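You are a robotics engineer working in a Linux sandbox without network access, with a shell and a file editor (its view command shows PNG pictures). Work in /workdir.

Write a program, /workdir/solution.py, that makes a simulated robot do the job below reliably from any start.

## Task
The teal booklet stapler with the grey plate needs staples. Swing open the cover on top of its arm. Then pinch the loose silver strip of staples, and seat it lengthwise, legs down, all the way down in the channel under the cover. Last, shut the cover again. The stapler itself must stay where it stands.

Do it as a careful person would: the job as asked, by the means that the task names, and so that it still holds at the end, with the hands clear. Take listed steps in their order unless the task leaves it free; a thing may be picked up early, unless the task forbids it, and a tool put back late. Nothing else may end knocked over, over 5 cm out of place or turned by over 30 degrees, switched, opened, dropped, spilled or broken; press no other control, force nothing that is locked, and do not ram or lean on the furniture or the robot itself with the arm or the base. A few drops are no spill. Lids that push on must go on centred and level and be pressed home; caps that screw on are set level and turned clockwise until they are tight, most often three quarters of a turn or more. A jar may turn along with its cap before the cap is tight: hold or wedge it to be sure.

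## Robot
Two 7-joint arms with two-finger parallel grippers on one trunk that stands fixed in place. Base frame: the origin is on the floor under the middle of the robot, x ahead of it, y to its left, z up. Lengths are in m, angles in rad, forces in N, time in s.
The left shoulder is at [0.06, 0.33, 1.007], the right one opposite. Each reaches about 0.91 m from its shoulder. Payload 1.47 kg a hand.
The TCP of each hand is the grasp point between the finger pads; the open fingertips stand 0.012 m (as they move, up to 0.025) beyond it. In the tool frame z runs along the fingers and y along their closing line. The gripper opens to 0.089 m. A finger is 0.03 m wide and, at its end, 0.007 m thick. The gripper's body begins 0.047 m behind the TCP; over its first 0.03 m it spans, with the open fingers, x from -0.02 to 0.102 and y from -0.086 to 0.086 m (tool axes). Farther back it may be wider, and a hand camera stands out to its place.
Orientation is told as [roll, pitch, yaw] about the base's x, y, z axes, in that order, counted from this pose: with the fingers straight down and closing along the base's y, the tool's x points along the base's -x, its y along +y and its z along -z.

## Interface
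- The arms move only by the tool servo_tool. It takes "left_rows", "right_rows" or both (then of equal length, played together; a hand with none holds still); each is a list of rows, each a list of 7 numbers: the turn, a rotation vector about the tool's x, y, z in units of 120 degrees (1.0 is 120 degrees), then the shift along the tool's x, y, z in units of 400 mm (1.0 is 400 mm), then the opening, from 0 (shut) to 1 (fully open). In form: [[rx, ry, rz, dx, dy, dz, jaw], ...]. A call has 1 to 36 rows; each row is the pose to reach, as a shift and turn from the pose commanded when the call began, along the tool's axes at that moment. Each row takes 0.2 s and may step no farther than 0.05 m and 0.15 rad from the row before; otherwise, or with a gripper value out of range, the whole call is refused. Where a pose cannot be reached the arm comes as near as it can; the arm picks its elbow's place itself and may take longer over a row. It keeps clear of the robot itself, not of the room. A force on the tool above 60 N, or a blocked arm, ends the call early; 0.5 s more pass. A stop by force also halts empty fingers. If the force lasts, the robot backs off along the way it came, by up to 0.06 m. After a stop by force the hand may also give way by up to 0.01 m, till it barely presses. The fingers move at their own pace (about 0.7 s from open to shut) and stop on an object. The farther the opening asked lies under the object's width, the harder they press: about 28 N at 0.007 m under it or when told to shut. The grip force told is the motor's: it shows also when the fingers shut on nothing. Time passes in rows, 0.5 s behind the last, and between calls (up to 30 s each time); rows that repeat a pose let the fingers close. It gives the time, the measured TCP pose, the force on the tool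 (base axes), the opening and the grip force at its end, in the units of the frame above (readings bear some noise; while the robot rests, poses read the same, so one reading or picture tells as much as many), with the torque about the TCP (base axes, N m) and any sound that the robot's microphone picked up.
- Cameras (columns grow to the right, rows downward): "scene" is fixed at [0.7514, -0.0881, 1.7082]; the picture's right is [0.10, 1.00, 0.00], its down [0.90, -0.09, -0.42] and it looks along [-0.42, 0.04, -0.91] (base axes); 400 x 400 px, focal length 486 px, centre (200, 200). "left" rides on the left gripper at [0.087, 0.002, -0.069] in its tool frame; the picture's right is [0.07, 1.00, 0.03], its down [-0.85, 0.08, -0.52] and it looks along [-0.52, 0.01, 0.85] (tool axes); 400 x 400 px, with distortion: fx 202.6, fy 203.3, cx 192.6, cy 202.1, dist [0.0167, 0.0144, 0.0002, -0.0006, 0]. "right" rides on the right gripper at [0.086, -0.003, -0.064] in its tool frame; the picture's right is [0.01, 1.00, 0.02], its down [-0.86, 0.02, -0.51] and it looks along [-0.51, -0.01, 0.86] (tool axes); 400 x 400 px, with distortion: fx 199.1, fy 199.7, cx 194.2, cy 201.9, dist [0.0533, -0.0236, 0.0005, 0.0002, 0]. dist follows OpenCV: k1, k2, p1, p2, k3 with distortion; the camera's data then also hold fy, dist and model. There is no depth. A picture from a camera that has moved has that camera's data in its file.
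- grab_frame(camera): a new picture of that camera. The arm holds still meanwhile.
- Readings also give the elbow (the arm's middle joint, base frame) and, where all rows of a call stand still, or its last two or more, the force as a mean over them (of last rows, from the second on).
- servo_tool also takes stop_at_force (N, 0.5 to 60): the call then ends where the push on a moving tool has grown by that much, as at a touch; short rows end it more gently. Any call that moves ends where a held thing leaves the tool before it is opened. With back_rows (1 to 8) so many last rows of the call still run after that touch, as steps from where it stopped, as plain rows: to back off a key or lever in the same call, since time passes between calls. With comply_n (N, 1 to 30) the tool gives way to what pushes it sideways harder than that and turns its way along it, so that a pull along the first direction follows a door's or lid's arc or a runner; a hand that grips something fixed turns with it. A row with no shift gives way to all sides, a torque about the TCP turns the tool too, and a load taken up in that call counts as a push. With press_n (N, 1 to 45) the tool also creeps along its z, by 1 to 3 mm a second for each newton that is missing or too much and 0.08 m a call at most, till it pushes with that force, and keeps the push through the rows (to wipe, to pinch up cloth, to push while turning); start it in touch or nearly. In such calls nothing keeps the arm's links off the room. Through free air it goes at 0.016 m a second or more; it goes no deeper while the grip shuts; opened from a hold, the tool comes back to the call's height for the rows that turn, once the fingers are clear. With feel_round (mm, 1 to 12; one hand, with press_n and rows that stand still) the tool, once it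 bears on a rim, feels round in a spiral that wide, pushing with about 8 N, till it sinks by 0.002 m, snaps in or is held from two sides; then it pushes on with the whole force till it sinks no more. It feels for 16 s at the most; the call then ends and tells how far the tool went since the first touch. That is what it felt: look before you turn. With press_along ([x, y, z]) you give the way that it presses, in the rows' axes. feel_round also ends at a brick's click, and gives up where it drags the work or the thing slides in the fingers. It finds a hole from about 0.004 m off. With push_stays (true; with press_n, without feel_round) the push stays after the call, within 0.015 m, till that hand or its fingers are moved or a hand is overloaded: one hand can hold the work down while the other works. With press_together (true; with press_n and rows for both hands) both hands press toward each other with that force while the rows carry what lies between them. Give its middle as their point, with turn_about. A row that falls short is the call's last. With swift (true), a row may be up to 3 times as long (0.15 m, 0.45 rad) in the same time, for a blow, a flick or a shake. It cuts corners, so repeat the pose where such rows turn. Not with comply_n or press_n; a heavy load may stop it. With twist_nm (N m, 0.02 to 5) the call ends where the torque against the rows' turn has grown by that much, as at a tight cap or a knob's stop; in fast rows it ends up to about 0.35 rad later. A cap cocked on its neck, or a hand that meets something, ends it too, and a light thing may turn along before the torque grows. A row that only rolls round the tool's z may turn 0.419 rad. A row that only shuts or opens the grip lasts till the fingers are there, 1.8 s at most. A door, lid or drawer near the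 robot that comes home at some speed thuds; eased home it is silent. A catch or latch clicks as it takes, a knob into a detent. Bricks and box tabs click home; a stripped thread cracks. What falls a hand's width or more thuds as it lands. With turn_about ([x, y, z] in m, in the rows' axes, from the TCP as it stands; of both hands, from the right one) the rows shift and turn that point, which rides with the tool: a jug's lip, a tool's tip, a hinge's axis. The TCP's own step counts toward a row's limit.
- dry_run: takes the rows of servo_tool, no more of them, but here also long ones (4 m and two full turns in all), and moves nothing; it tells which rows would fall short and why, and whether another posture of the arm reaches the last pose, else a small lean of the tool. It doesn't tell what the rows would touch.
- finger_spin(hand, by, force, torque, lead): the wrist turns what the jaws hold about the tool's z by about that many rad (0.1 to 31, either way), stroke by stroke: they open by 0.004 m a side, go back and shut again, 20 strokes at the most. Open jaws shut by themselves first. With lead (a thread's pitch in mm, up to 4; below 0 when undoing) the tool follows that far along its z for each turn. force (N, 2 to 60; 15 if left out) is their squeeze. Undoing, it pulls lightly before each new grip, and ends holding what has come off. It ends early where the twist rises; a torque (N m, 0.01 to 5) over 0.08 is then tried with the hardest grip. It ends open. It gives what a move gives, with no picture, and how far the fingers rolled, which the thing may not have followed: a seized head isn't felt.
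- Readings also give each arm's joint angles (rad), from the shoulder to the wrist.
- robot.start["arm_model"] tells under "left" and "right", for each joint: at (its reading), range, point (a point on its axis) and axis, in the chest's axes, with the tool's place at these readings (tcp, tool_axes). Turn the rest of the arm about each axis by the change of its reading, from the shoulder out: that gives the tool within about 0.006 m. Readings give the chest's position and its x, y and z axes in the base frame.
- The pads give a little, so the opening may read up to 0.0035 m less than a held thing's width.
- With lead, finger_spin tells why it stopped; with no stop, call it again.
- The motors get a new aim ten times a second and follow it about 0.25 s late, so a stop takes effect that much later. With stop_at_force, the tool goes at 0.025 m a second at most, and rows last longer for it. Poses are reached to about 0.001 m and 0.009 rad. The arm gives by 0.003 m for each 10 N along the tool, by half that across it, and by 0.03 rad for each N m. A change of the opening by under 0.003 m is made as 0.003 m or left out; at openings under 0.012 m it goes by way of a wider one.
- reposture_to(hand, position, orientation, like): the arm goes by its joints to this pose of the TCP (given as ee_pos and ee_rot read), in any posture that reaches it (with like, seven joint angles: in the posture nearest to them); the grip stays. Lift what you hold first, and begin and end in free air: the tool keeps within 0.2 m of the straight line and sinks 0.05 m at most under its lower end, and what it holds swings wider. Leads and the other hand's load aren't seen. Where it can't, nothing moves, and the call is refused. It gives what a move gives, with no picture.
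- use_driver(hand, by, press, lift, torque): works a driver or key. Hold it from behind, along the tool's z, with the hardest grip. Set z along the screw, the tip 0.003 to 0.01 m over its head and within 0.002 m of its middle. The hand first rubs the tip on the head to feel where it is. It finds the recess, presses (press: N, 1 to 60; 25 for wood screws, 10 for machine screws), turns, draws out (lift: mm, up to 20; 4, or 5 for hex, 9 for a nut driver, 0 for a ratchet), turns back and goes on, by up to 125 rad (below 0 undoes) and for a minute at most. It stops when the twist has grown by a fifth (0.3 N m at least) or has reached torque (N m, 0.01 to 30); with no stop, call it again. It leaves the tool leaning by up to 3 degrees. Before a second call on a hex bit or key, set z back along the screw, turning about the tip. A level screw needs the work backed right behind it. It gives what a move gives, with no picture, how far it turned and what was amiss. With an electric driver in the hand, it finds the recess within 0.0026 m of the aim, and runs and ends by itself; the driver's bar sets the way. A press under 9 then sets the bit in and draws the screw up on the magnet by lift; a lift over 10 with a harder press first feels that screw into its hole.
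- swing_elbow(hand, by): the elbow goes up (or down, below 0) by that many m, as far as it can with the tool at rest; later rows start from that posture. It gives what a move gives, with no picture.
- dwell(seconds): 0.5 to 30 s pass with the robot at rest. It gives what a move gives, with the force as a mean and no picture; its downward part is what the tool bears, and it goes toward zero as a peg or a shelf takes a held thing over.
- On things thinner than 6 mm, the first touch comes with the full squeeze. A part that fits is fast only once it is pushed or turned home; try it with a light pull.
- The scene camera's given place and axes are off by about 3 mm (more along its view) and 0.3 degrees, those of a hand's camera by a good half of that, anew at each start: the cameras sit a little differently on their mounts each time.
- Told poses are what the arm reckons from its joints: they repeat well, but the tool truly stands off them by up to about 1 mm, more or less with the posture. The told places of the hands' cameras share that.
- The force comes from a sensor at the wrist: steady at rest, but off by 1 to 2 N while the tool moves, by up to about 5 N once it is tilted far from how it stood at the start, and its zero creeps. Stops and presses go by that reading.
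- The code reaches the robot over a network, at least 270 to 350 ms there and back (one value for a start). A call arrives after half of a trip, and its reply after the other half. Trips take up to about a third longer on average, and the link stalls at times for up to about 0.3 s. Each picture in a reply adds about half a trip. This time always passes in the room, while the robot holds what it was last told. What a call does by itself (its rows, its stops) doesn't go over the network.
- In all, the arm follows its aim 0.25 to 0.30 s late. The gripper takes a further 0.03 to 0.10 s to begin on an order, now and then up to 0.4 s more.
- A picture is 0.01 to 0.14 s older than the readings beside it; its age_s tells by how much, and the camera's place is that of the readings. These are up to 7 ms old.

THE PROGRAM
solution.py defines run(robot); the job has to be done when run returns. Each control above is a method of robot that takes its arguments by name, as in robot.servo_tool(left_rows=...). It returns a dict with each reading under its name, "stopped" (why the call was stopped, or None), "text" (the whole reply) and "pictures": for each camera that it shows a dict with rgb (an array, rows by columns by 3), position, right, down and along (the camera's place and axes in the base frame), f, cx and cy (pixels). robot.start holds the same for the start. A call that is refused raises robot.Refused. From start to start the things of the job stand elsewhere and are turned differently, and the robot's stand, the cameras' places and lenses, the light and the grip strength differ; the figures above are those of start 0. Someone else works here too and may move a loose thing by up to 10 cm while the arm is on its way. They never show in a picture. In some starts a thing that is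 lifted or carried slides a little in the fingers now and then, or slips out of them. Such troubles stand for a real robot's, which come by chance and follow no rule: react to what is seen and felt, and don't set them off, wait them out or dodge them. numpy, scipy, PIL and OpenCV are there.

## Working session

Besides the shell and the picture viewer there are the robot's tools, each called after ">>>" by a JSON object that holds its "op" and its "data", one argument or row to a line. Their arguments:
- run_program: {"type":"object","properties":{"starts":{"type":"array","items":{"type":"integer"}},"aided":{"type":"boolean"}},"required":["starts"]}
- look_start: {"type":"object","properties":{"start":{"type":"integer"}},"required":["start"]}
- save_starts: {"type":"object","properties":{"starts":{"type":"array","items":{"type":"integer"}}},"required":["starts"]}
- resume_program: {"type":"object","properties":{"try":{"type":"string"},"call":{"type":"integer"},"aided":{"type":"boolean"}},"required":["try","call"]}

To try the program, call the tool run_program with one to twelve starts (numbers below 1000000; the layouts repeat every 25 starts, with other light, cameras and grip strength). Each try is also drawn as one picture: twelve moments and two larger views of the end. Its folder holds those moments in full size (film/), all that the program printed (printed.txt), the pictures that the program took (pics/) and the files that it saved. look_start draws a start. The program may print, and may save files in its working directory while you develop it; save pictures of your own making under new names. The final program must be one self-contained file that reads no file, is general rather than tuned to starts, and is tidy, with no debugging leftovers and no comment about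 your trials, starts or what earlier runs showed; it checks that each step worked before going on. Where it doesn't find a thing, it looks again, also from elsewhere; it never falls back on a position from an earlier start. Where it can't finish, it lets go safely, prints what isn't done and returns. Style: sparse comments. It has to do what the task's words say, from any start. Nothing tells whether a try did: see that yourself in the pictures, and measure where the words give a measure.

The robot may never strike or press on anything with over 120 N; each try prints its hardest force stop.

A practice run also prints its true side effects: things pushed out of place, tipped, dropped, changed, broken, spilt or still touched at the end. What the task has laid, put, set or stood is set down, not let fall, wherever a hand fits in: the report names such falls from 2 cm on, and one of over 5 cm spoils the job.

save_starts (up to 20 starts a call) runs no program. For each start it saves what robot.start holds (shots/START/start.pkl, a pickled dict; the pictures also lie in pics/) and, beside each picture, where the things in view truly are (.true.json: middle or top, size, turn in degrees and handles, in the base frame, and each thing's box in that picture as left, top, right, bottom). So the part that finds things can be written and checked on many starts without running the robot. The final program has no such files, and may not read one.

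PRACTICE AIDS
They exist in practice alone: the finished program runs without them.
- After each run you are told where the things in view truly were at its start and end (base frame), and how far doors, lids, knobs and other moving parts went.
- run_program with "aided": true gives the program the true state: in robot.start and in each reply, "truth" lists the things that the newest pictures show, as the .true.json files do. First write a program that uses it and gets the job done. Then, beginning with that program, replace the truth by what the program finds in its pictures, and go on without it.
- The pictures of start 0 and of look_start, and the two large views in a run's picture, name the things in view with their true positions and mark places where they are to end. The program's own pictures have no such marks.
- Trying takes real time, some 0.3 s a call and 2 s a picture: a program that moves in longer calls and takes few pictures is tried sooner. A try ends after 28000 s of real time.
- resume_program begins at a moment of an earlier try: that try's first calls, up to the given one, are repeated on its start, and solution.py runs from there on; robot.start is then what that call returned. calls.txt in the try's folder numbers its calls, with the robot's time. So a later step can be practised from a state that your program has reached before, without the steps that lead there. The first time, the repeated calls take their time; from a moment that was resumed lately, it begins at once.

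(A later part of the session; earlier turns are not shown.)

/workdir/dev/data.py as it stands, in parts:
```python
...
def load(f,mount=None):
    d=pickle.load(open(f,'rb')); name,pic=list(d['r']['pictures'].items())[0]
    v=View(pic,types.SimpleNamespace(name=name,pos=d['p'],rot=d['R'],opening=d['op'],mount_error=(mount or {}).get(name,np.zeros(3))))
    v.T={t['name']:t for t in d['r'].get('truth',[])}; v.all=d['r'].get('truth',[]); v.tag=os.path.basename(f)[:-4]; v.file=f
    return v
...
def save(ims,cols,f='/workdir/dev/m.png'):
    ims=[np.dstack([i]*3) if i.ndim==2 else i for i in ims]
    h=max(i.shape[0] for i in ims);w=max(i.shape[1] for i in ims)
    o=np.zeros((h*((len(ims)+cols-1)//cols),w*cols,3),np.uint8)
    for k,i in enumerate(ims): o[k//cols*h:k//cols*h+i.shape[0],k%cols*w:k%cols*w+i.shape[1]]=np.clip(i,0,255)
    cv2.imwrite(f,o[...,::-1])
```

```bash
cd /workdir && cat dev/data.py dev/t5.py dev/t7.py dev/ex6.py; cat dev/lay.py; ls runs | tail -20; ls shots | head -50
```

```text
import pickle,glob,os,sys,time,types
import numpy as np
np.set_printoptions(suppress=True,precision=4,linewidth=200)
for f in sorted(glob.glob('/workdir/src/[a-d]_*.py')): exec(compile(open(f).read(),f,'exec'))
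def load(f,mount=None):
    d=pickle.load(open(f,'rb')); name,pic=list(d['r']['pictures'].items())[0]
    v=View(pic,types.SimpleNamespace(name=name,pos=d['p'],rot=d['R'],opening=d['op'],mount_error=(mount or {}).get(name,np.zeros(3))))
    v.T={t['name']:t for t in d['r'].get('truth',[])}; v.all=d['r'].get('truth',[]); v.tag=os.path.basename(f)[:-4]; v.file=f
    return v
def true_pose(T):
    c=T['stapler cover']; piv=np.array(c['pivot']); a=np.radians(c['now'])
    pts=[np.array(T[k][f]).reshape(-1)[:2]-piv[:2] for k,f in (('stapler arm','handles'),('booklet stapler','centre'),('stapler magazine','top'),('stapler arm','centre')) if k in T]
    if a<0.6: pts.append(np.array(c['handles'][0][:2])-piv[:2])
    if not pts: return None
    d=sum(p*np.linalg.norm(p) for p in pts)
    return np.array([*piv,np.arctan2(d[1],d[0]),a])
def save(ims,cols,f='/workdir/dev/m.png'):
    ims=[np.dstack([i]*3) if i.ndim==2 else i for i in ims]
    h=max(i.shape[0] for i in ims);w=max(i.shape[1] for i in ims)
    o=np.zeros((h*((len(ims)+cols-1)//cols),w*cols,3),np.uint8)
    for k,i in enumerate(ims): o[k//cols*h:k//cols*h+i.shape[0],k%cols*w:k%cols*w+i.shape[1]]=np.clip(i,0,255)
    cv2.imwrite(f,o[...,::-1])
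from data import *
def survey(r):
    V=[load(f) for f in sorted(glob.glob(f'../runs/{r}/sv*.pkl'))]
    if len(V)>20: V=[v for v in V if int(v.tag[3:]) in (0,2,5,6,9,11)]
    m={h:mount_offset([v for v in V if v.hand==h]) for h in ('left','right')}
    for v in V: v.origin=v.origin+v.tool@m[v.hand]
    T={}; A={}
    for v in V:
        T.update(v.T)
        for t in v.all: A[t['name'],str(t.get('centre'))]=t
    return V,m,T,list(A.values())
def hm(tb,A,V):
    rgb,seen=top_views(V,Grid(*AREA,.0025).at(tb.z)); top=masked_median(rgb,seen[...,None]); H=cv2.resize(tb.heights,top.shape[1::-1],interpolation=cv2.INTER_NEAREST)
    c=cv2.applyColorMap(np.uint8(H/.27*255),cv2.COLORMAP_JET)[...,::-1].copy()
    for t in A:
        if 'foot_top_z' in t and t['size'][2]>.04:
            P=t['centre'][:2]+(np.array([[1,1],[1,-1],[-1,-1],[-1,1]])*t['size'][:2]/2)@turn(Z,t.get('yaw',0)*DEG)[:2,:2].T; P=np.int32((P-AREA[0])/.0025)[:,::-1]
            cv2.polylines(c,[P],True,(255,255,255)); cv2.putText(c,'%d'%(t['size'][2]*100),tuple(map(int,P.max(0))),0,.4,(255,255,255))
    return top,c
if __name__=='__main__':
  ims=[]
  for r in sys.argv[1:]:
    r=os.path.basename(r); V,m,T,A=survey(r); tp=true_pose(T); t=time.time(); z=table_height(V); t1=time.time()
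    g=next(stapler_guesses(V,z)); g[4]=cover_angle(V,g); t2=time.time()
    p,ag=fit_stapler(V,g,[.02,.02,.02,.2,.2]); t3=time.time(); tb=Table(V,p); k=[1e3,1e3,1e3,57.3,57.3]
    print(r,np.round((g-tp)*k,1),np.round((p-tp)*k,1),round(ag,2),np.round(np.diff([t,t1,t2,t3,time.time()]),1))
    a,c=hm(tb,A,V); ims+=[np.where((c==c[0,0]).all(-1,keepdims=True),a*.5,c)]
  save(ims,3)
from t5 import *
Table._relief=lambda s,v:None
def rep(F,t):
    c=np.array(t['centre'][:2]); return ' '.join('%.2f%s'%(s,'*(%.0f,%.0f,%.0f)'%(*abs(xy[:2]-c)*1e3,wrap(y-t['yaw']*DEG,np.pi)/DEG) if np.linalg.norm(xy[:2]-c)<.02 else '') for s,xy,y in F)
if __name__=='__main__':
  out=[]
  for r in sorted(glob.glob('../runs/052_*')+glob.glob('../runs/010_*')):
    V,m,T,A=survey(os.path.basename(r)); tp=true_pose(T); tb=Table(V,tp); t=time.time()
    out.append(r[17:]+' '+rep(strips_from_afar(V,tb,tp,2),T['strip of staples']))
  print(' | '.join(out),time.time()-t)
  for r in sorted(glob.glob('../runs/020_*')+glob.glob('../runs/033_*')):
    V=[load(f'{r}/{t}.pkl') for t in 'ab']; T={**V[0].T,**V[1].T}; tp=true_pose(T); tb=Table(V,tp); out=[]
    m={'left':mount_offset([load(f'{r}/{t}.pkl') for t in ('a','p0','p1')])}; false=[]
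    for f in sorted(glob.glob(r+'/p[0-9].pkl')):
        v=load(f,m); t=v.T['strip of staples']; c=np.array(t['centre']); t0=time.time()
        out.append(rep([strip_from_near(v,tb,tp,c+.0004,.05)],t)); dt=time.time()-t0
        false.append(max(strip_from_near(v,tb,tp,c+d,.05).score for d in ([.08,0,0],[-.08,0,0],[0,.08,0],[0,-.08,0])))
    print(r[8:],' | '.join(out),np.round(false,2),round(dt,1))

RB = np.diag([1.0, -1.0, -1.0])
D = np.radians
def ori(psi, tau): return rot(UP, psi) @ rot(Y, -tau) @ RB
def wrap(a): return (a + np.pi) % (2 * np.pi) - np.pi
def path(h, p, psi, tau, jaw=None, n=None, step=0.04):
    p = np.asarray(p, float); jaw = h.jaw if jaw is None else jaw
    n = n or max(1, int(np.ceil(max(np.linalg.norm(p - h.cp) / step, np.hypot(psi - h.psi, tau - h.tau) / 0.125))))
    out = [(h.cp + (p - h.cp) * k / n, ori(h.psi + (psi - h.psi) * k / n, h.tau + (tau - h.tau) * k / n), jaw) for k in range(1, n + 1)]
    h.psi, h.tau = psi, tau
    return out
def mv(h, p, psi=None, tau=None, jaw=None, step=0.04, **kw):
    return h.play(path(h, p, h.psi if psi is None else psi, h.tau if tau is None else tau, jaw, step=step), **kw)
def both(robot, L, H, a, b, n):
    A, B = path(L, *a, n=n), path(H, *b, n=n)
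    r = robot.servo_tool(left_rows=L.rows(A), right_rows=H.rows(B))
    for h, P in ((L, A), (H, B)):
        h.read(r); h.cp, h.cR, h.jaw = P[-1]; h.log(r, 'both')

def run(robot):
    T = truth(robot.start)
    L, H = Hand(robot, 'left'), Hand(robot, 'right')
    L.psi, H.psi, L.tau, H.tau = -np.pi, np.pi, 0, 0
    def snap(h, tag, cam=None):
        r = h.snap(tag, cam); T.update(truth(r)); return r
    both(robot, L, H, ([0.40, 0.19, 1.15], -np.pi, 0), ([0.40, -0.21, 1.15], np.pi, 0), 7)
    both(robot, L, H, ([0.45, 0.19, 1.15], 0, 0), ([0.45, -0.21, 1.15], 0, 0), 22)
    k = 0
    for x, ys in ((0.52, np.linspace(0.0, 0.4, 6)), (0.60, np.linspace(0.4, 0.0, 6))):
        for y in ys:
            both(robot, L, H, ([x, y, 1.13], 0, D(20)), ([x, y - 0.4, 1.13], 0, D(20)), 6 if k == 0 else 2)
            snap(L, 'svl%02d' % k); snap(H, 'svr%02d' % k); k += 1
    c = T['stapler cover']
    piv = np.array(c['pivot']); h = np.array(c['handles'][0])
    yaw = np.arctan2(*(h - piv)[1::-1]); S = rot(UP, yaw); a0 = D(c['now']); inc = D(11)
    Q = S @ rot(Y, -inc)
    def show(tag):
        s = T['strip of staples']; c = T['stapler cover']
        print('##', tag, 'cover', c['now'], 'moved', (c['pivot'] - piv) * 1000, 'tilt', T['booklet stapler']['tilt'], 'strip', s['centre'], np.round(Q.T @ np.subtract(s['centre'], c['pivot']) * 1000, 1), s['yaw'], s['tilt'])
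    park = {L: [0.36, 0.42, 1.16], H: [0.36, -0.42, 1.16]}
    mv(L, park[L], 0, 0)
    mv(H, piv + S @ [0.12, 0, 0.28], yaw, D(20))
    mv(H, piv + S @ [0.07, 0.0, 0.15], yaw - D(50), D(0)); snap(H, 'f0')
    mv(H, piv + S @ [0.07, 0.0, 0.15], yaw + D(50), D(10)); snap(H, 'f1')
    mv(H, piv + S @ [0.125, 0, 0.13], yaw, D(10)); snap(H, 'f2')
    def at(a, back=0.0):
        tau = D(10) + max(0, a - D(35))
        R = ori(yaw, tau)
        return piv + S @ rot(Y, -a - inc) @ [0.135, 0, 0] - (back + 0.018) * R[:, 2], R, tau
    def swing(a, b, dn=0.06, **kw):
        n = max(4, int(abs(b - a) / dn) + 1)
        r = H.play([(*at(x)[:2], H.jaw) for x in np.linspace(a, b, n + 1)[1:]] + [(*at(b)[:2], H.jaw)] * 2, tag='sw%.1f' % np.degrees(b), **kw)
        H.tau = at(b)[2]
    mv(H, at(a0, 0.03)[0], yaw, at(a0)[2], jaw=0.55); snap(H, 'f3')
    mv(H, at(a0)[0], step=0.015); H.grip(0.029, tag='grip')
    a = a0
    if a0 < 0.02:
        for b in D([0.6, 1.0, 1.4, 1.8, 2.4, 4]):
            swing(a, b); a = b
        snap(H, 'c0'); show('unlatched')
    swing(a, D(96))
    H.grip(0.05); mv(H, at(D(96), 0.04)[0]); snap(H, 'c1'); show('open')
    mv(H, H.cp + 0.07 * UP)
    mv(H, piv + S @ [0.11, 0, 0.21], yaw, D(15)); snap(H, 'c2')
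    mv(H, piv + S @ [0.07, 0, 0.21], yaw + D(50), D(10)); snap(H, 'c3')
    mv(H, [*H.cp[:2], 1.13], yaw, D(15))
    sc = np.array(T['strip of staples']['centre'])
    P = L if sc[1] > 0 else H
    if P is L: mv(H, park[H], 0, 0)
    snap(P, 'sc1', 'scene')
    def clear(p):
        return min([np.linalg.norm(np.subtract(t['centre'], p)[:2]) - 0.5 * max(t['size'][:2]) for n, t in T.items() if 'stapl' not in n and 'foot_top_z' in t and t['size'][2] > 0.05] + [0.12])
    def pick(tag, ends=False, tau=0):
        for it, hh in enumerate((0.30, 0.12, 0.04, 0.015)):
            st = T['strip of staples']; sc = np.array(st['centre']); table = st['foot_top_z'][0]
            az = np.arctan2(*(sc - P.shoulder)[1::-1])
            opts = [az + wrap(D(st['yaw'] + k + 90 * ends) - az) for k in (0, 180)]
            psi = max(opts, key=lambda q: clear(sc + rot(UP, q) @ [0.09, 0, 0]) * (not ends) - 0.015 * abs(q - az) - (abs(q - az) > 2.6)) if it == 0 else min(opts, key=lambda q: abs(q - P.psi))
            t = tau
            tip = np.array([*sc[:2], table + hh + 0.015 * np.sin(tau)])
            if it == 0:
                while P.margin(tip - 0.0257 * ori(psi, t)[:, 2], ori(psi, t)) < 0.015: tip -= rot(UP, az) @ [0.01, 0, 0]
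            else:
                while P.margin(tip - 0.0257 * ori(psi, t)[:, 2], ori(psi, t)) < 0.005: tip -= rot(UP, az) @ [0.003, 0, 0]
            mv(P, tip - 0.0257 * ori(psi, t)[:, 2], psi, t, jaw=1.0 if it < 2 else (0.8 if ends else 0.36)); snap(P, tag + '%d' % it); show(tag)
        mv(P, P.cp - 0.03 * UP, step=0.0015, stop_at_force=2, tag='touch')
        mv(P, P.cp + (0.0055 if ends else 0.002) * UP)
        P.grip(0.049 if ends else 0.010, tag='grip'); snap(P, tag + 'g')
        mv(P, P.cp + 0.025 * UP, step=0.01); snap(P, tag + 'h'); show('lifted')
        return table
    if P.margin(sc + 0.025 * UP, RB) < 0.015:
        table = pick('e', True, D(25))
        mv(P, [*(piv + S @ [0.28, -0.14, 0])[:2], P.cp[2]])
        mv(P, [*(piv + S @ [0.12, -0.14, 0])[:2], P.cp[2]])
        mv(P, P.cp - 0.04 * UP, step=0.0015, stop_at_force=2, tag='touch')
        P.grip(0.065); mv(P, P.cp + 0.2 * UP); snap(P, 'staged'); show('staged')
    table = pick('p')
    goal = piv + Q @ [0.085, 0, -0.007]
    R = ori(yaw, inc)
    over = lambda hh: goal - (hh + 0.0257) * R[:, 2]
    blocked = min(clear(P.cp + (goal - P.cp) * s) for s in np.linspace(0, 1, 20)) < 0.115
    z = table + (0.22 if blocked else 0.125)
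    mv(P, [*P.cp[:2], z], tag='up')
    mv(P, [*over(0.05)[:2], z], yaw, inc + D(5), tag='carry'); snap(P, 'h0'); show('carried')
    if P.opening > 0.0115:
        mv(P, over(0.03), yaw, inc); snap(P, 'h1')
        goal = np.array(T['stapler cover']['pivot']) + Q @ [0.085, 0, -0.007]
        mv(P, over(0.008)); snap(P, 'h2'); show('over')
        mv(P, over(-0.005), step=0.001, stop_at_force=2, tag='rim'); snap(P, 'h3'); show('rim')
        P.grip(0.017); snap(P, 'r0'); show('rel')
        mv(P, over(0.02), step=0.01); P.grip(0.07); snap(P, 'r1'); show('rel')
    mv(P, over(0.07), jaw=1.0); snap(P, 'r2'); show('rel')
    mv(P, piv + S @ [0.09, 0, 0.21], yaw, D(20))
    if P is L:
        mv(P, piv + S @ [0.05, 0, 0.29], yaw, D(20))
        mv(L, park[L], 0, 0)
        mv(H, piv + S @ [0.0, 0, 0.29], yaw, D(30))
    piv0 = piv; piv = np.array(T['stapler cover']['pivot']); a = D(T['stapler cover']['now'])
    mv(H, at(a, 0.04)[0] + 0.07 * UP, yaw, at(a)[2], jaw=0.55); snap(H, 'd0')
    mv(H, at(a, 0.04)[0]); mv(H, at(a)[0], step=0.015); H.grip(0.029, tag='grip')
    swing(a, D(6)); snap(H, 'd1'); show('near')
    H.grip(0.05); mv(H, at(D(6), 0.045)[0]); snap(H, 'd2'); H.grip(0.0)
    mv(H, at(0, 0.0)[0], step=0.002, stop_at_force=8, tag='press'); snap(H, 'd3'); show('pressed')
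    mv(H, at(0, 0.04)[0]); mv(H, piv + S @ [0.125, 0, 0.13], yaw, D(10), jaw=1.0); snap(H, 'z0')
    mv(H, piv + S @ [0.07, 0.0, 0.13], yaw + D(60), D(5)); snap(H, 'z1'); piv = piv0; show('end')
import json,glob,os,numpy as np,cv2
lay={}
for d in glob.glob('/workdir/shots/*'):
    s=int(os.path.basename(d))
    for c in ['scene','left','right']:
        for t in json.load(open(f'{d}/pics/000_{c}.true.json'))['things']:
            k=(t['name'],tuple(np.round(t.get('centre',[0,0])[:2],2))) if 'stapl' not in t['name'] else t['name']
            lay.setdefault(s%25,{}).setdefault(k,t)
if __name__=='__main__':
    im=np.full((1000,1400,3),255,np.uint8)
    px=lambda p:(int(700-p[1]*1400),int(800-p[0]*1400))
    for s,T in sorted(lay.items()):
        c=T['stapler cover'];piv=np.array(c['pivot']);h=np.array(c['handles'][0]);yaw=np.arctan2(*(h-piv)[1::-1])
        S=np.array([[np.cos(yaw),-np.sin(yaw)],[np.sin(yaw),np.cos(yaw)]])
        for k,t in T.items():
            if 'stapler' in t['name'] or 'size' not in t or 'centre' not in t: continue
            q=S.T@(np.array(t['centre'][:2])-piv[:2]); a=np.radians(t.get('yaw',0))-yaw; sx,sy,sz=t['size']
            P=[q+np.array([[np.cos(a),-np.sin(a)],[np.sin(a),np.cos(a)]])@[i*sx/2,j*sy/2] for i,j in((1,1),(1,-1),(-1,-1),(-1,1))]
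            col=(255,0,0) if 'strip' in t['name'] else (0,0,255) if sz>.14 else (0,160,255) if sz>.06 else (180,180,180)
            cv2.polylines(im,[np.array([px(p) for p in P])],True,col,1)
            if sz>.06 or 'strip' in t['name']: cv2.putText(im,f'{s}:{int(sz*100)}',px(q),0,.4,col)
    cv2.polylines(im,[np.array([px(p) for p in [(-.012,.022),(.088,.022),(.088,.08),(.248,.08),(.248,-.08),(.088,-.08),(.088,-.022),(-.012,-.022)]])],True,(0,120,0),2)
    for y in np.arange(-.4,.41,.1): cv2.putText(im,'%.1f'%y,px((-.13,y)),0,.4,(0,0,0)); cv2.line(im,px((-.12,y)),px((.55,y)),(235,235,235))
    cv2.imwrite('/workdir/dev/m.png',im)
044_start28
045_start28
046_start3
047_start3
048_start3
049_start3
050_start3
051_start3
052_start100
052_start101
052_start102
052_start104
052_start106
052_start108
052_start109
052_start111
052_start112
052_start114
052_start117
052_start121
0
1
10
10024
1007
11
12
123407
13
14
15
16
17
18
19
2
20
2012
21
22
23
234512
24
25
26
27
28
29
3
30
3017
31
32
33
34
345617
35
36
37
38
39
4
40
4021
41
42
43
44
45
456704
```

```bash
cd /workdir && python dev/lay.py && cp dev/m.png dev/layouts.png && ls runs/033* | head -40; cat runs/033_start*/log.txt 2>/dev/null | cut -c1-220 | head -60
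```

```text
runs/033_start11:
a.pkl
b.pkl
calls.txt
d.pkl
film
film.png
h1.pkl
h3.pkl
log.txt
p0.pkl
p1.pkl
p2.pkl
ph.pkl
pics
printed.txt
r2.pkl
solution.py

runs/033_start2:
a.pkl
b.pkl
calls.txt
d.pkl
film
film.png
h1.pkl
h3.pkl
log.txt
p0.pkl
p1.pkl
p2.pkl
ph.pkl
pics
printed.txt
r2.pkl
solution.py

runs/033_start28:
a.pkl
both l t 2.2 p [0.3997 0.1897 1.1497] e [-0.3 -0.3 -0.3] re [ 0.002  0.002 -0.002] f [-0.1 -0.1  0.2] tq [ 0.01 -0.02 -0.01] op 0.0887 0.1 m 0.162
both r t 2.2 p [ 0.4004 -0.2104  1.1502] e [ 0.4 -0.4  0.2] re [ 0.002  0.001 -0.002] f [0.4 0.2 0.6] tq [-0.02  0.05  0.  ] op 0.0887 0.0 m 0.166
both l t 8.0 p [0.52   0.1905 1.1502] e [0.  0.5 0.2] re [ 0.002 -0.005  0.006] f [0.2 0.  0.1] tq [0.   0.02 0.  ] op 0.0887 0.2 m 0.169
both r t 8.0 p [ 0.5202 -0.2098  1.1497] e [ 0.2  0.2 -0.3] re [ 0.002  0.    -0.001] f [-0.4  0.1  0.3] tq [ 0.   -0.05  0.  ] op 0.0887 0.1 m 0.173
 r t 11.4 p [ 0.3597 -0.4197  1.1596] e [-0.3  0.3 -0.4] re [ 0.004 -0.002  0.003] f [0.1 0.6 0. ] tq [-0.06  0.03 -0.03] op 0.0887 0.0 m 0.255
 l t 13.8 p [0.5551 0.0982 1.0951] e [0.8 0.  0.3] re [0.002 0.004 0.002] f [ 0.   0.2 -0.7] tq [-0.05 -0.02 -0.01] op 0.0 22.9 m 0.139
 l t 16.2 p [0.6506 0.0695 0.8496] e [ 0.8  0.9 -0.2] re [0.002 0.004 0.   ] f [ 0.1  0.1 -1.1] tq [-0.06 -0.01 -0.03] op 0.0 22.6 m 0.133
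holdtouch l t 19.0 p [0.6504 0.0697 0.8375] e [ 0.6  1.1 17.7] re [0.001 0.003 0.   ] f [-0.1  0.3 -0.2] tq [-0.11 -0.01 -0.02] op 0.0 21.9 m 0.135
    TEXT stopped in row 9 (left hand): the force on the tool changed by as much as was asked; the commanded pose now lies on the row's line, as far along as the tool got
hold l t 20.8 p [0.6509 0.0696 0.8374] e [ 0.5 -0.1  6.9] re [ 0.    -0.009  0.002] f [-4.7  2.9  8.8] tq [-0.02 -0.02  0.  ] op 0.0 22.7 m 0.137
 r t 24.4 p [ 0.5181 -0.0685  1.1286] e [ 0.  -0.2  0.6] re [-0.001 -0.001 -0.002] f [-0.6  0.9  0.4] tq [-0.1  -0.05 -0.09] op 0.0887 0.1 m 0.218
 r t 26.7 p [ 0.6019 -0.006   0.9213] e [-0.1  0.5  0.8] re [-0.001 -0.001  0.005] f [-0.3  1.   0.5] tq [-0.11  0.   -0.09] op 0.0461 0.2 m 0.213
 r t 29.0 p [0.6234 0.0026 0.8881] e [-0.2  1.4  0.4] re [-0.001 -0.003  0.004] f [-0.6  0.9  0. ] tq [-0.1  -0.07 -0.1 ] op 0.0461 0.1 m 0.195
grip r t 30.9 p [ 0.6246 -0.0007  0.8884] e [ 1.  -1.9  0.7] re [-0.003 -0.002 -0.006] f [-2.6 -4.   2.3] tq [-0.22 -0.28 -0.31] op 0.032 24.9 m 0.195
sw0.7 r t 32.7 p [ 0.6245 -0.0005  0.8885] e [ 1.2 -1.6 -0.8] re [-0.002 -0.003 -0.011] f [ 1.9 -1.5 -1. ] tq [0.12 0.08 0.13] op 0.032 24.5 m 0.195
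sw1.4 r t 34.6 p [ 0.6242 -0.0004  0.8888] e [ 1.2 -1.4 -2.1] re [-0.003 -0.001 -0.013] f [ 3.2 -1.4 -4.4] tq [ 0.16 -0.11 -0.27] op 0.032 24.4 m 0.195
sw2.1 r t 36.3 p [ 0.6237 -0.0004  0.8888] e [ 1.  -1.3 -3.7] re [-0.004  0.001 -0.015] f [ 2.5 -1.3 -3.5] tq [-0.22  0.11 -0.31] op 0.032 24.3 m 0.195
sw2.8 r t 38.0 p [ 0.6235 -0.0005  0.8897] e [ 1.2 -1.3 -4.4] re [-0.002 -0.003 -0.015] f [ 3.4 -0.4 -5.4] tq [-0.14 -0.28 -0.45] op 0.032 24.6 m 0.196
sw3.5 r t 39.8 p [ 0.6225 -0.0008  0.8943] e [ 0.6 -1.4 -1.4] re [-0.001 -0.01  -0.014] f [ 0.3 -1.2 -2.2] tq [-0.29 -0.29 -0.74] op 0.032 25.5 m 0.197
sw96.0 r t 46.6 p [ 0.4569 -0.0572  0.9885] e [0.7 1.3 4.4] re [ 0.01  -0.024 -0.006] f [1.8 2.7 5.7] tq [ 0.06 -0.34 -0.61] op 0.032 24.5 m 0.420
 r t 48.7 p [ 0.4571 -0.0569  0.9886] e [0.9 1.6 4.5] re [ 0.01  -0.024 -0.006] f [-0.6  2.9  0.2] tq [-0.11  0.   -0.42] op 0.0503 0.1 m 0.419
 r t 49.8 p [ 0.4213 -0.0704  1.0004] e [-0.6  0.3 -0.1] re [ 0.004 -0.005  0.003] f [-0.6  2.4  0.7] tq [-0.12  0.06 -0.37] op 0.0503 0.1 m 0.452
 r t 51.4 p [ 0.4212 -0.07    1.1208] e [-0.7  0.7  0.3] re [ 0.002 -0.002  0.003] f [-0.8  2.3  0.7] tq [-0.12  0.05 -0.35] op 0.0503 0.0 m 0.401
 r t 54.2 p [ 0.3594 -0.418   1.1584] e [-0.6  2.  -1.6] re [0.007 0.    0.007] f [1.  0.2 0.1] tq [-0.02  0.14  0.  ] op 0.0503 0.1 m 0.186
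 l t 55.4 p [0.649  0.0682 0.8628] e [-0.8 -0.4 -2. ] re [ 0.002  0.    -0.   ] f [-0.1  0.1 -1.4] tq [-0.07 -0.03 -0.01] op 0.0 22.4 m 0.133
 l t 57.7 p [0.5526 0.0976 1.0939] e [-1.7 -0.6 -0.9] re [ 0.002 -0.002 -0.   ] f [-0.2  0.1 -1.1] tq [-0.06 -0.04 -0.01] op 0.0 22.5 m 0.142
 l t 61.4 p [0.3596 0.4185 1.1592] e [-0.4 -1.5 -0.8] re [ 0.    -0.005  0.002] f [-0.4  0.  -0.1] tq [ 0.   -0.05 -0.02] op 0.0 23.0 m 0.186
 l t 64.4 p [0.5249 0.2981 1.0957] e [-1.1 -0.9 -0. ] re [ 0.002 -0.     0.001] f [ 0.2 -0.2 -0.3] tq [0.02 0.01 0.  ] op 0.0887 0.2 m 0.134
 l t 66.8 p [0.5248 0.2982 0.9056] e [-1.2 -0.8 -0.1] re [0.002 0.002 0.003] f [-0.2 -0.2  0. ] tq [ 0.02 -0.03  0.  ] op 0.0887 0.2 m 0.232
 l t 69.2 p [0.525  0.2981 0.8375] e [-1.  -0.9 -0.2] re [-0.005 -0.004  0.001] f [-0.5 -0.3 -0.1] tq [ 0.04 -0.07 -0.01] op 0.032 0.0 m 0.252
touch l t 72.8 p [0.5249 0.2979 0.8249] e [-1.1 -1.1 17.2] re [-0.005 -0.004  0.003] f [-0.2 -0.1  0.4] tq [ 0.03 -0.01  0.  ] op 0.032 0.0 m 0.255
    TEXT stopped in row 11 (left hand): the force on the tool changed by as much as was asked; the commanded pose now lies on the row's line, as far along as the tool got
 l t 73.9 p [0.5251 0.2979 0.8269] e [ 0.2  0.  -0.5] re [ 0.002  0.002 -0.006] f [ 0.   0.4 -0.2] tq [-0.06  0.01 -0.01] op 0.032 0.1 m 0.253
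grip l t 75.7 p [0.5251 0.2979 0.8278] e [0.2 0.  0.4] re [ 0.002  0.002 -0.006] f [-0.4  0.1 -0.3] tq [-0.01 -0.06 -0.01] op 0.0128 16.3 m 0.253
 l t 77.4 p [0.5252 0.2983 0.8527] e [0.3 0.4 0.3] re [ 0.002  0.002 -0.006] f [0.  0.1 0. ] tq [-0.02 -0.01 -0.01] op 0.0128 15.8 m 0.247
up l t 80.0 p [0.5262 0.2974 0.9244] e [ 1.3 -0.5 -0.6] re [ 0.005  0.001 -0.005] f [-0.3 -0.1 -0.3] tq [ 0.02 -0.03 -0.01] op 0.0128 14.9 m 0.224
carry l t 83.3 p [ 0.595  -0.006   0.9231] e [ 0.5  0.8 -1.9] re [0.003 0.003 0.   ] f [-0.4  0.3 -0.5] tq [-0.05 -0.07 -0.02] op 0.0128 15.0 m 0.112
 l t 84.5 p [ 0.5982 -0.0053  0.915 ] e [ 0.1  0.2 -1.4] re [ 0.004  0.001 -0.001] f [-0.3 -0.4 -0.4] tq [ 0.04 -0.05  0.  ] op 0.0128 15.8 m 0.099
 l t 89.3 p [ 0.5998 -0.0045  0.9046] e [-0.1  0.4 -2. ] re [ 0.002  0.001 -0.004] f [-0.2 -0.3 -0.5] tq [ 0.05 -0.04 -0.01] op 0.0128 15.8 m 0.071
 l t 90.6 p [ 0.6023 -0.0034  0.8927] e [ 0.2  0.7 -2.1] re [ 0.003  0.005 -0.002] f [-0.2  0.  -0.1] tq [ 0.01 -0.03  0.  ] op 0.0128 15.4 m 0.102
 l t 93.0 p [ 0.6029 -0.0042  0.8878] e [-1.5 -0.9  5.7] re [ 0.005  0.006 -0.002] f [-0.3 -0.3  0.2] tq [ 0.06 -0.02  0.  ] op 0.0128 16.1 m 0.101
    TEXT stopped in row 8 (left hand): the force on the tool changed by as much as was asked; the commanded pose now lies on the row's line, as far along as the tool got
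 l t 94.7 p [ 0.6031 -0.0043  0.8879] e [ 0.2 -0.1  0.1] re [ 0.001 -0.002 -0.   ] f [-0.4 -0.3 -0.3] tq [ 0.04 -0.04 -0.01] op 0.0128 15.5 m 0.101
 l t 96.4 p [ 0.6031 -0.0042  0.8878] e [0.2 0.  0. ] re [ 0.001 -0.002 -0.   ] f [-0.4 -0.3 -0.1] tq [ 0.05 -0.06  0.  ] op 0.0299 0.1 m 0.101
 l t 97.5 p [ 0.5938 -0.0071  0.8855] e [ 0.1  0.4 -0.4] re [ 0.001 -0.002 -0.   ] f [-0.1  0.  -0.4] tq [ 0.02 -0.03  0.  ] op 0.0299 0.0 m 0.108
 l t 99.7 p [ 0.6144 -0.0001  0.8905] e [0.4 0.1 0.4] re [-0.002 -0.001 -0.001] f [-0.3 -0.2 -0.1] tq [ 0.03 -0.06 -0.01] op 0.0299 0.0 m 0.094
 l t 101.2 p [ 0.6029 -0.0041  0.8875] e [ 0.   0.1 -0.3] re [ 0.001 -0.002 -0.001] f [-0.3 -0.3 -0.3] tq [ 0.05 -0.05  0.01] op 0.0299 0.1 m 0.102
 l t 103.6 p [ 0.6028 -0.0043  0.8875] e [-0.1 -0.1 -0.3] re [ 0.001 -0.002 -0.001] f [-0.1 -0.3 -0.3] tq [ 0.05 -0.02  0.01] op 0.0128 15.9 m 0.102
 l t 104.8 p [ 0.6031 -0.0043  0.8896] e [ 0.6  0.  -0.2] re [ 0.001 -0.002 -0.001] f [-0.1 -0.2 -0.2] tq [ 0.03 -0.01 -0.01] op 0.0128 15.5 m 0.101
 l t 106.0 p [ 0.6031 -0.0044  0.8895] e [ 0.6 -0.1 -0.3] re [ 0.001 -0.002 -0.001] f [ 0.1 -0.4 -0.3] tq [0.05 0.02 0.  ] op 0.0299 0.0 m 0.101
 l t 107.1 p [ 0.5938 -0.0071  0.8863] e [0.1 0.4 0.4] re [-0.001 -0.003 -0.   ] f [-0.2  0.  -0.3] tq [ 0.01 -0.03  0.  ] op 0.0299 0.0 m 0.108
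 l t 109.3 p [0.6142 0.0001 0.8904] e [0.2 0.3 0.3] re [-0.002 -0.001 -0.   ] f [-0.2 -0.2 -0.1] tq [ 0.02 -0.04 -0.01] op 0.0299 0.0 m 0.094
 l t 110.8 p [ 0.6035 -0.0036  0.888 ] e [0.6 0.6 0.2] re [ 0.001 -0.002 -0.   ] f [ 0.2 -0.1  0.1] tq [0.02 0.03 0.01] op 0.0299 0.1 m 0.101
 l t 112.9 p [ 0.6031 -0.0037  0.8876] e [ 0.2  0.5 -0.2] re [ 0.001 -0.002 -0.   ] f [-0.2 -0.2 -0.2] tq [ 0.04 -0.03  0.  ] op 0.0128 15.9 m 0.102
 l t 114.0 p [ 0.6028 -0.0037  0.8897] e [ 0.3  0.6 -0.1] re [ 0.001 -0.002 -0.   ] f [ 0.  -0.4 -0.1] tq [ 0.07 -0.01  0.  ] op 0.0128 15.8 m 0.102
 l t 115.3 p [ 0.6029 -0.0037  0.8897] e [ 0.4  0.6 -0.1] re [ 0.001 -0.002 -0.   ] f [-0.1 -0.2 -0.3] tq [ 0.05 -0.03  0.  ] op 0.0299 0.1 m 0.101
 l t 116.5 p [ 0.5934 -0.007   0.8864] e [-0.3  0.5  0.5] re [-0.001 -0.003 -0.   ] f [-0.1  0.1 -0.1] tq [ 0.01 -0.01 -0.01] op 0.0299 0.2 m 0.108
 l t 118.6 p [ 0.6143 -0.0003  0.8905] e [ 0.3 -0.1  0.4] re [ 0.    -0.    -0.002] f [ 0.  -0.3 -0.4] tq [ 0.04 -0.01  0.  ] op 0.0299 0.1 m 0.094
 l t 120.1 p [ 0.6027 -0.004   0.8883] e [-0.2  0.2  0.5] re [ 0.001 -0.002 -0.   ] f [-0.1  0.  -0.1] tq [ 0.   -0.02 -0.01] op 0.0299 0.1 m 0.102
 l t 122.1 p [ 0.6028 -0.004   0.8883] e [-0.1  0.2  0.5] re [ 0.001 -0.002 -0.   ] f [-0.2  0.  -0.1] tq [ 0.   -0.03 -0.01] op 0.0128 15.4 m 0.102
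```

View /workdir/dev/layouts.png

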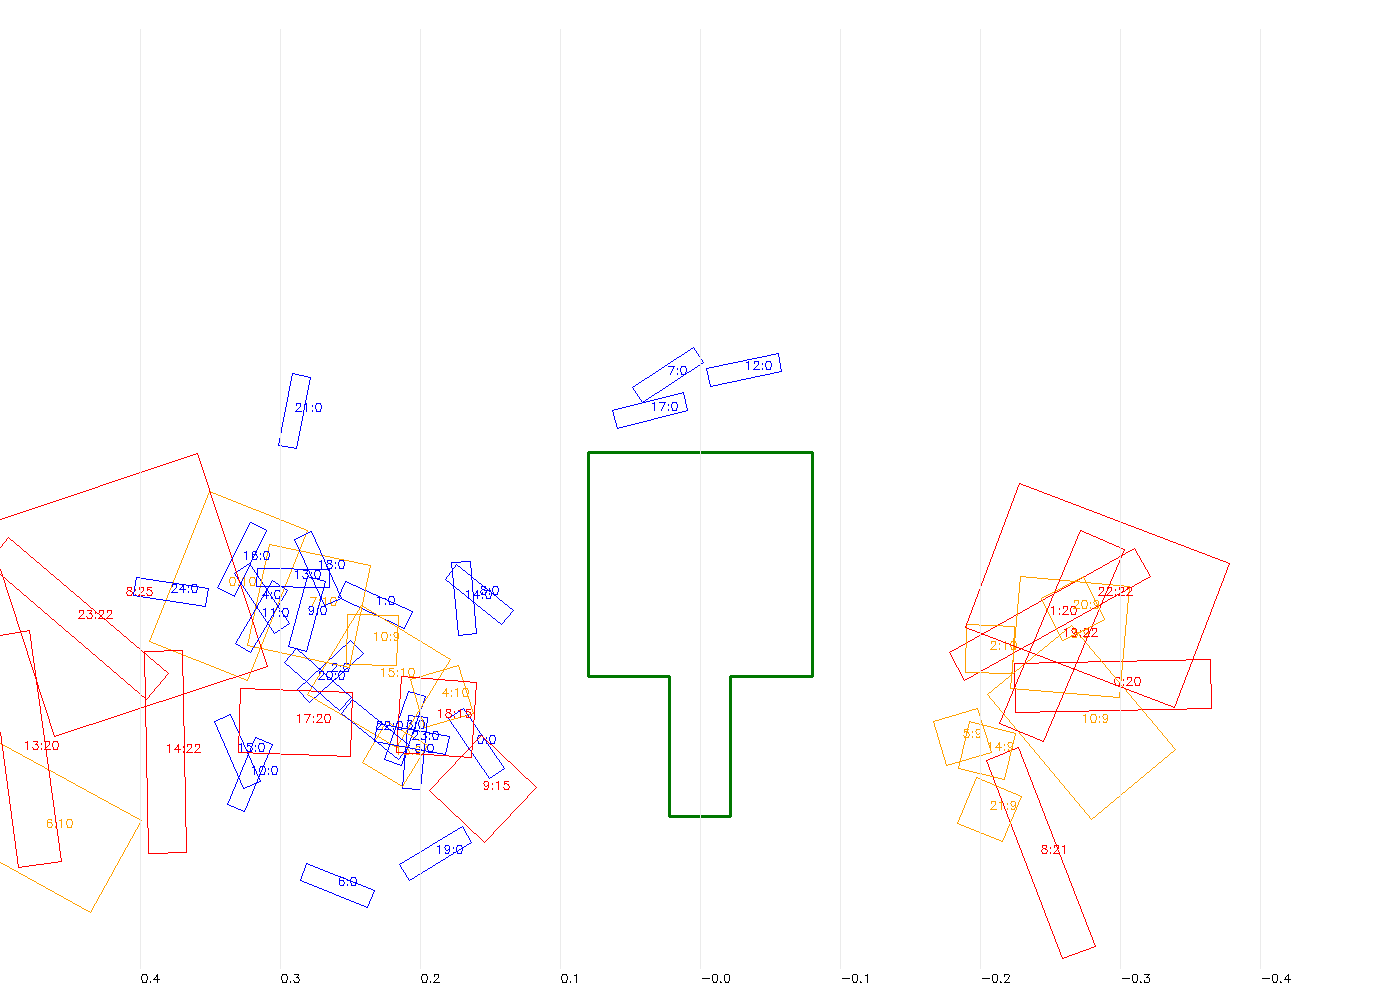

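View /workdir/start0/pics/000_scene.png

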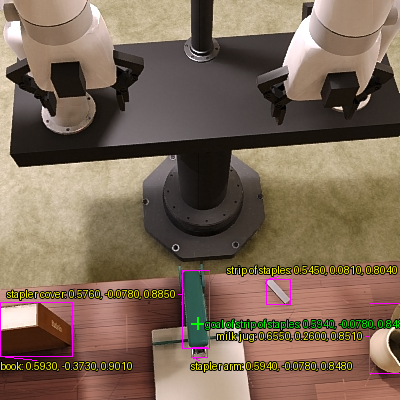

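```bash
cd /workdir/dev && cat t3.py && python - <<'E'
from data import *
V=[load(f'../runs/033_start{s}/{t}.pkl') for s in (11,2) for t in ('p1','p2','ph','h1','h3','r2')]
save([v.rgb for v in V],6)
E
cat ../runs/033_start11/solution.py | sed -n '/over(0.03)/,$p'
```

```text
from data import *
def draw(v,pose,sc=2,reach=3):
    im=cv2.resize(np.uint8(255*(v.rgb/255)**.7),None,fx=sc,fy=sc,interpolation=cv2.INTER_CUBIC); ax=part_axes(pose); U=[]
    for _,i,loc,uv,n,s in match_outline(v,pose,reach):
        p=v.project(pose[:3]+loc@ax[PARTS[i][0]].T); U.append(p)
        for a,b,c in zip(p,uv,s):
            if c>1.8: cv2.circle(im,tuple(np.int32(np.round((b+.5)*sc-.5))),1,(255,255,0),-1)
            cv2.circle(im,tuple(np.int32(np.round((a+.5)*sc-.5))),0,(255,0,0),-1)
    return im
if __name__=='__main__':
    ims=[]
    for r in ['010_start21','010_start7']:
        for tags in (['svl00','svl02','svr02','svr04','svl11'],['f0','f1','f2'],['c2','c3'],['h1'],['r2']):
            if not os.path.exists(f'../runs/{r}/{tags[0]}.pkl'): continue
            V=[load(f'../runs/{r}/{t}.pkl') for t in tags]; T={}
            for v in V: T.update(v.T)
            tp=true_pose(T); t=time.time(); g=tp+[.004,-.004,.003,.03,0]; g[4]=cover_angle(V,g)
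            p,ag=fit_stapler(V,g,[.02,.02,.02,.2,.2]); print(r,tags,np.round((p-tp)*[1e3,1e3,1e3,57.3,57.3],1),round(ag,2),round((g[4]-tp[4])*57.3),round(time.time()-t,2))
            if r.endswith('21') and len(tags)<4: ims+=[draw(v,p)[100:640,130:670] for v in V]
    save(ims[:6],3)
    mv(P, over(0.03), yaw, inc); snap(P, 'h1')
    def pos(r):
        t = truth(r).get('strip of staples'); return t and int(np.round(Q.T @ np.subtract(t['centre'], T['stapler cover']['pivot']) * 1000)[0])
    dry = lambda: pos(robot.dry_run(left_rows=[[0, 0, 0, 0, 0, 0, 0.5]]))
    mv(P, over(0.02), yaw + D(90), 0); L.go(over(0.008), rot(Q[:, 2], D(90)) @ R)
    L.go(over(-0.005), step=0.001, stop_at_force=2); snap(L, 'd')
    p = L.cp.copy(); res = []
    for dz in (0, 0.002, 0.002):
        L.go(p + dz * Q[:, 2])
        res.append([pos(L.grip(0.03)), pos(L.go(p - 0.01 * Q[:, 0])), pos(L.go(p + 0.012 * Q[:, 0], step=0.004)), pos(L.go(p, step=0.004))])
        L.grip(0.008)
    print('cross', res, file=out)
    L.go(over(0.02)); L.go(over(0.02), R); P.psi, P.tau = yaw, inc
    mv(P, over(0.008))
    mv(P, over(-0.005), step=0.001, stop_at_force=2, tag='rim'); snap(P, 'h3')
    print(dry(), pos(P.grip(0.017)), [dry() for k in range(5)], pos(robot.dwell(seconds=20)), file=out)
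    mv(P, over(0.02), step=0.01); mv(P, over(0.05), jaw=1.0); snap(P, 'r2')
```

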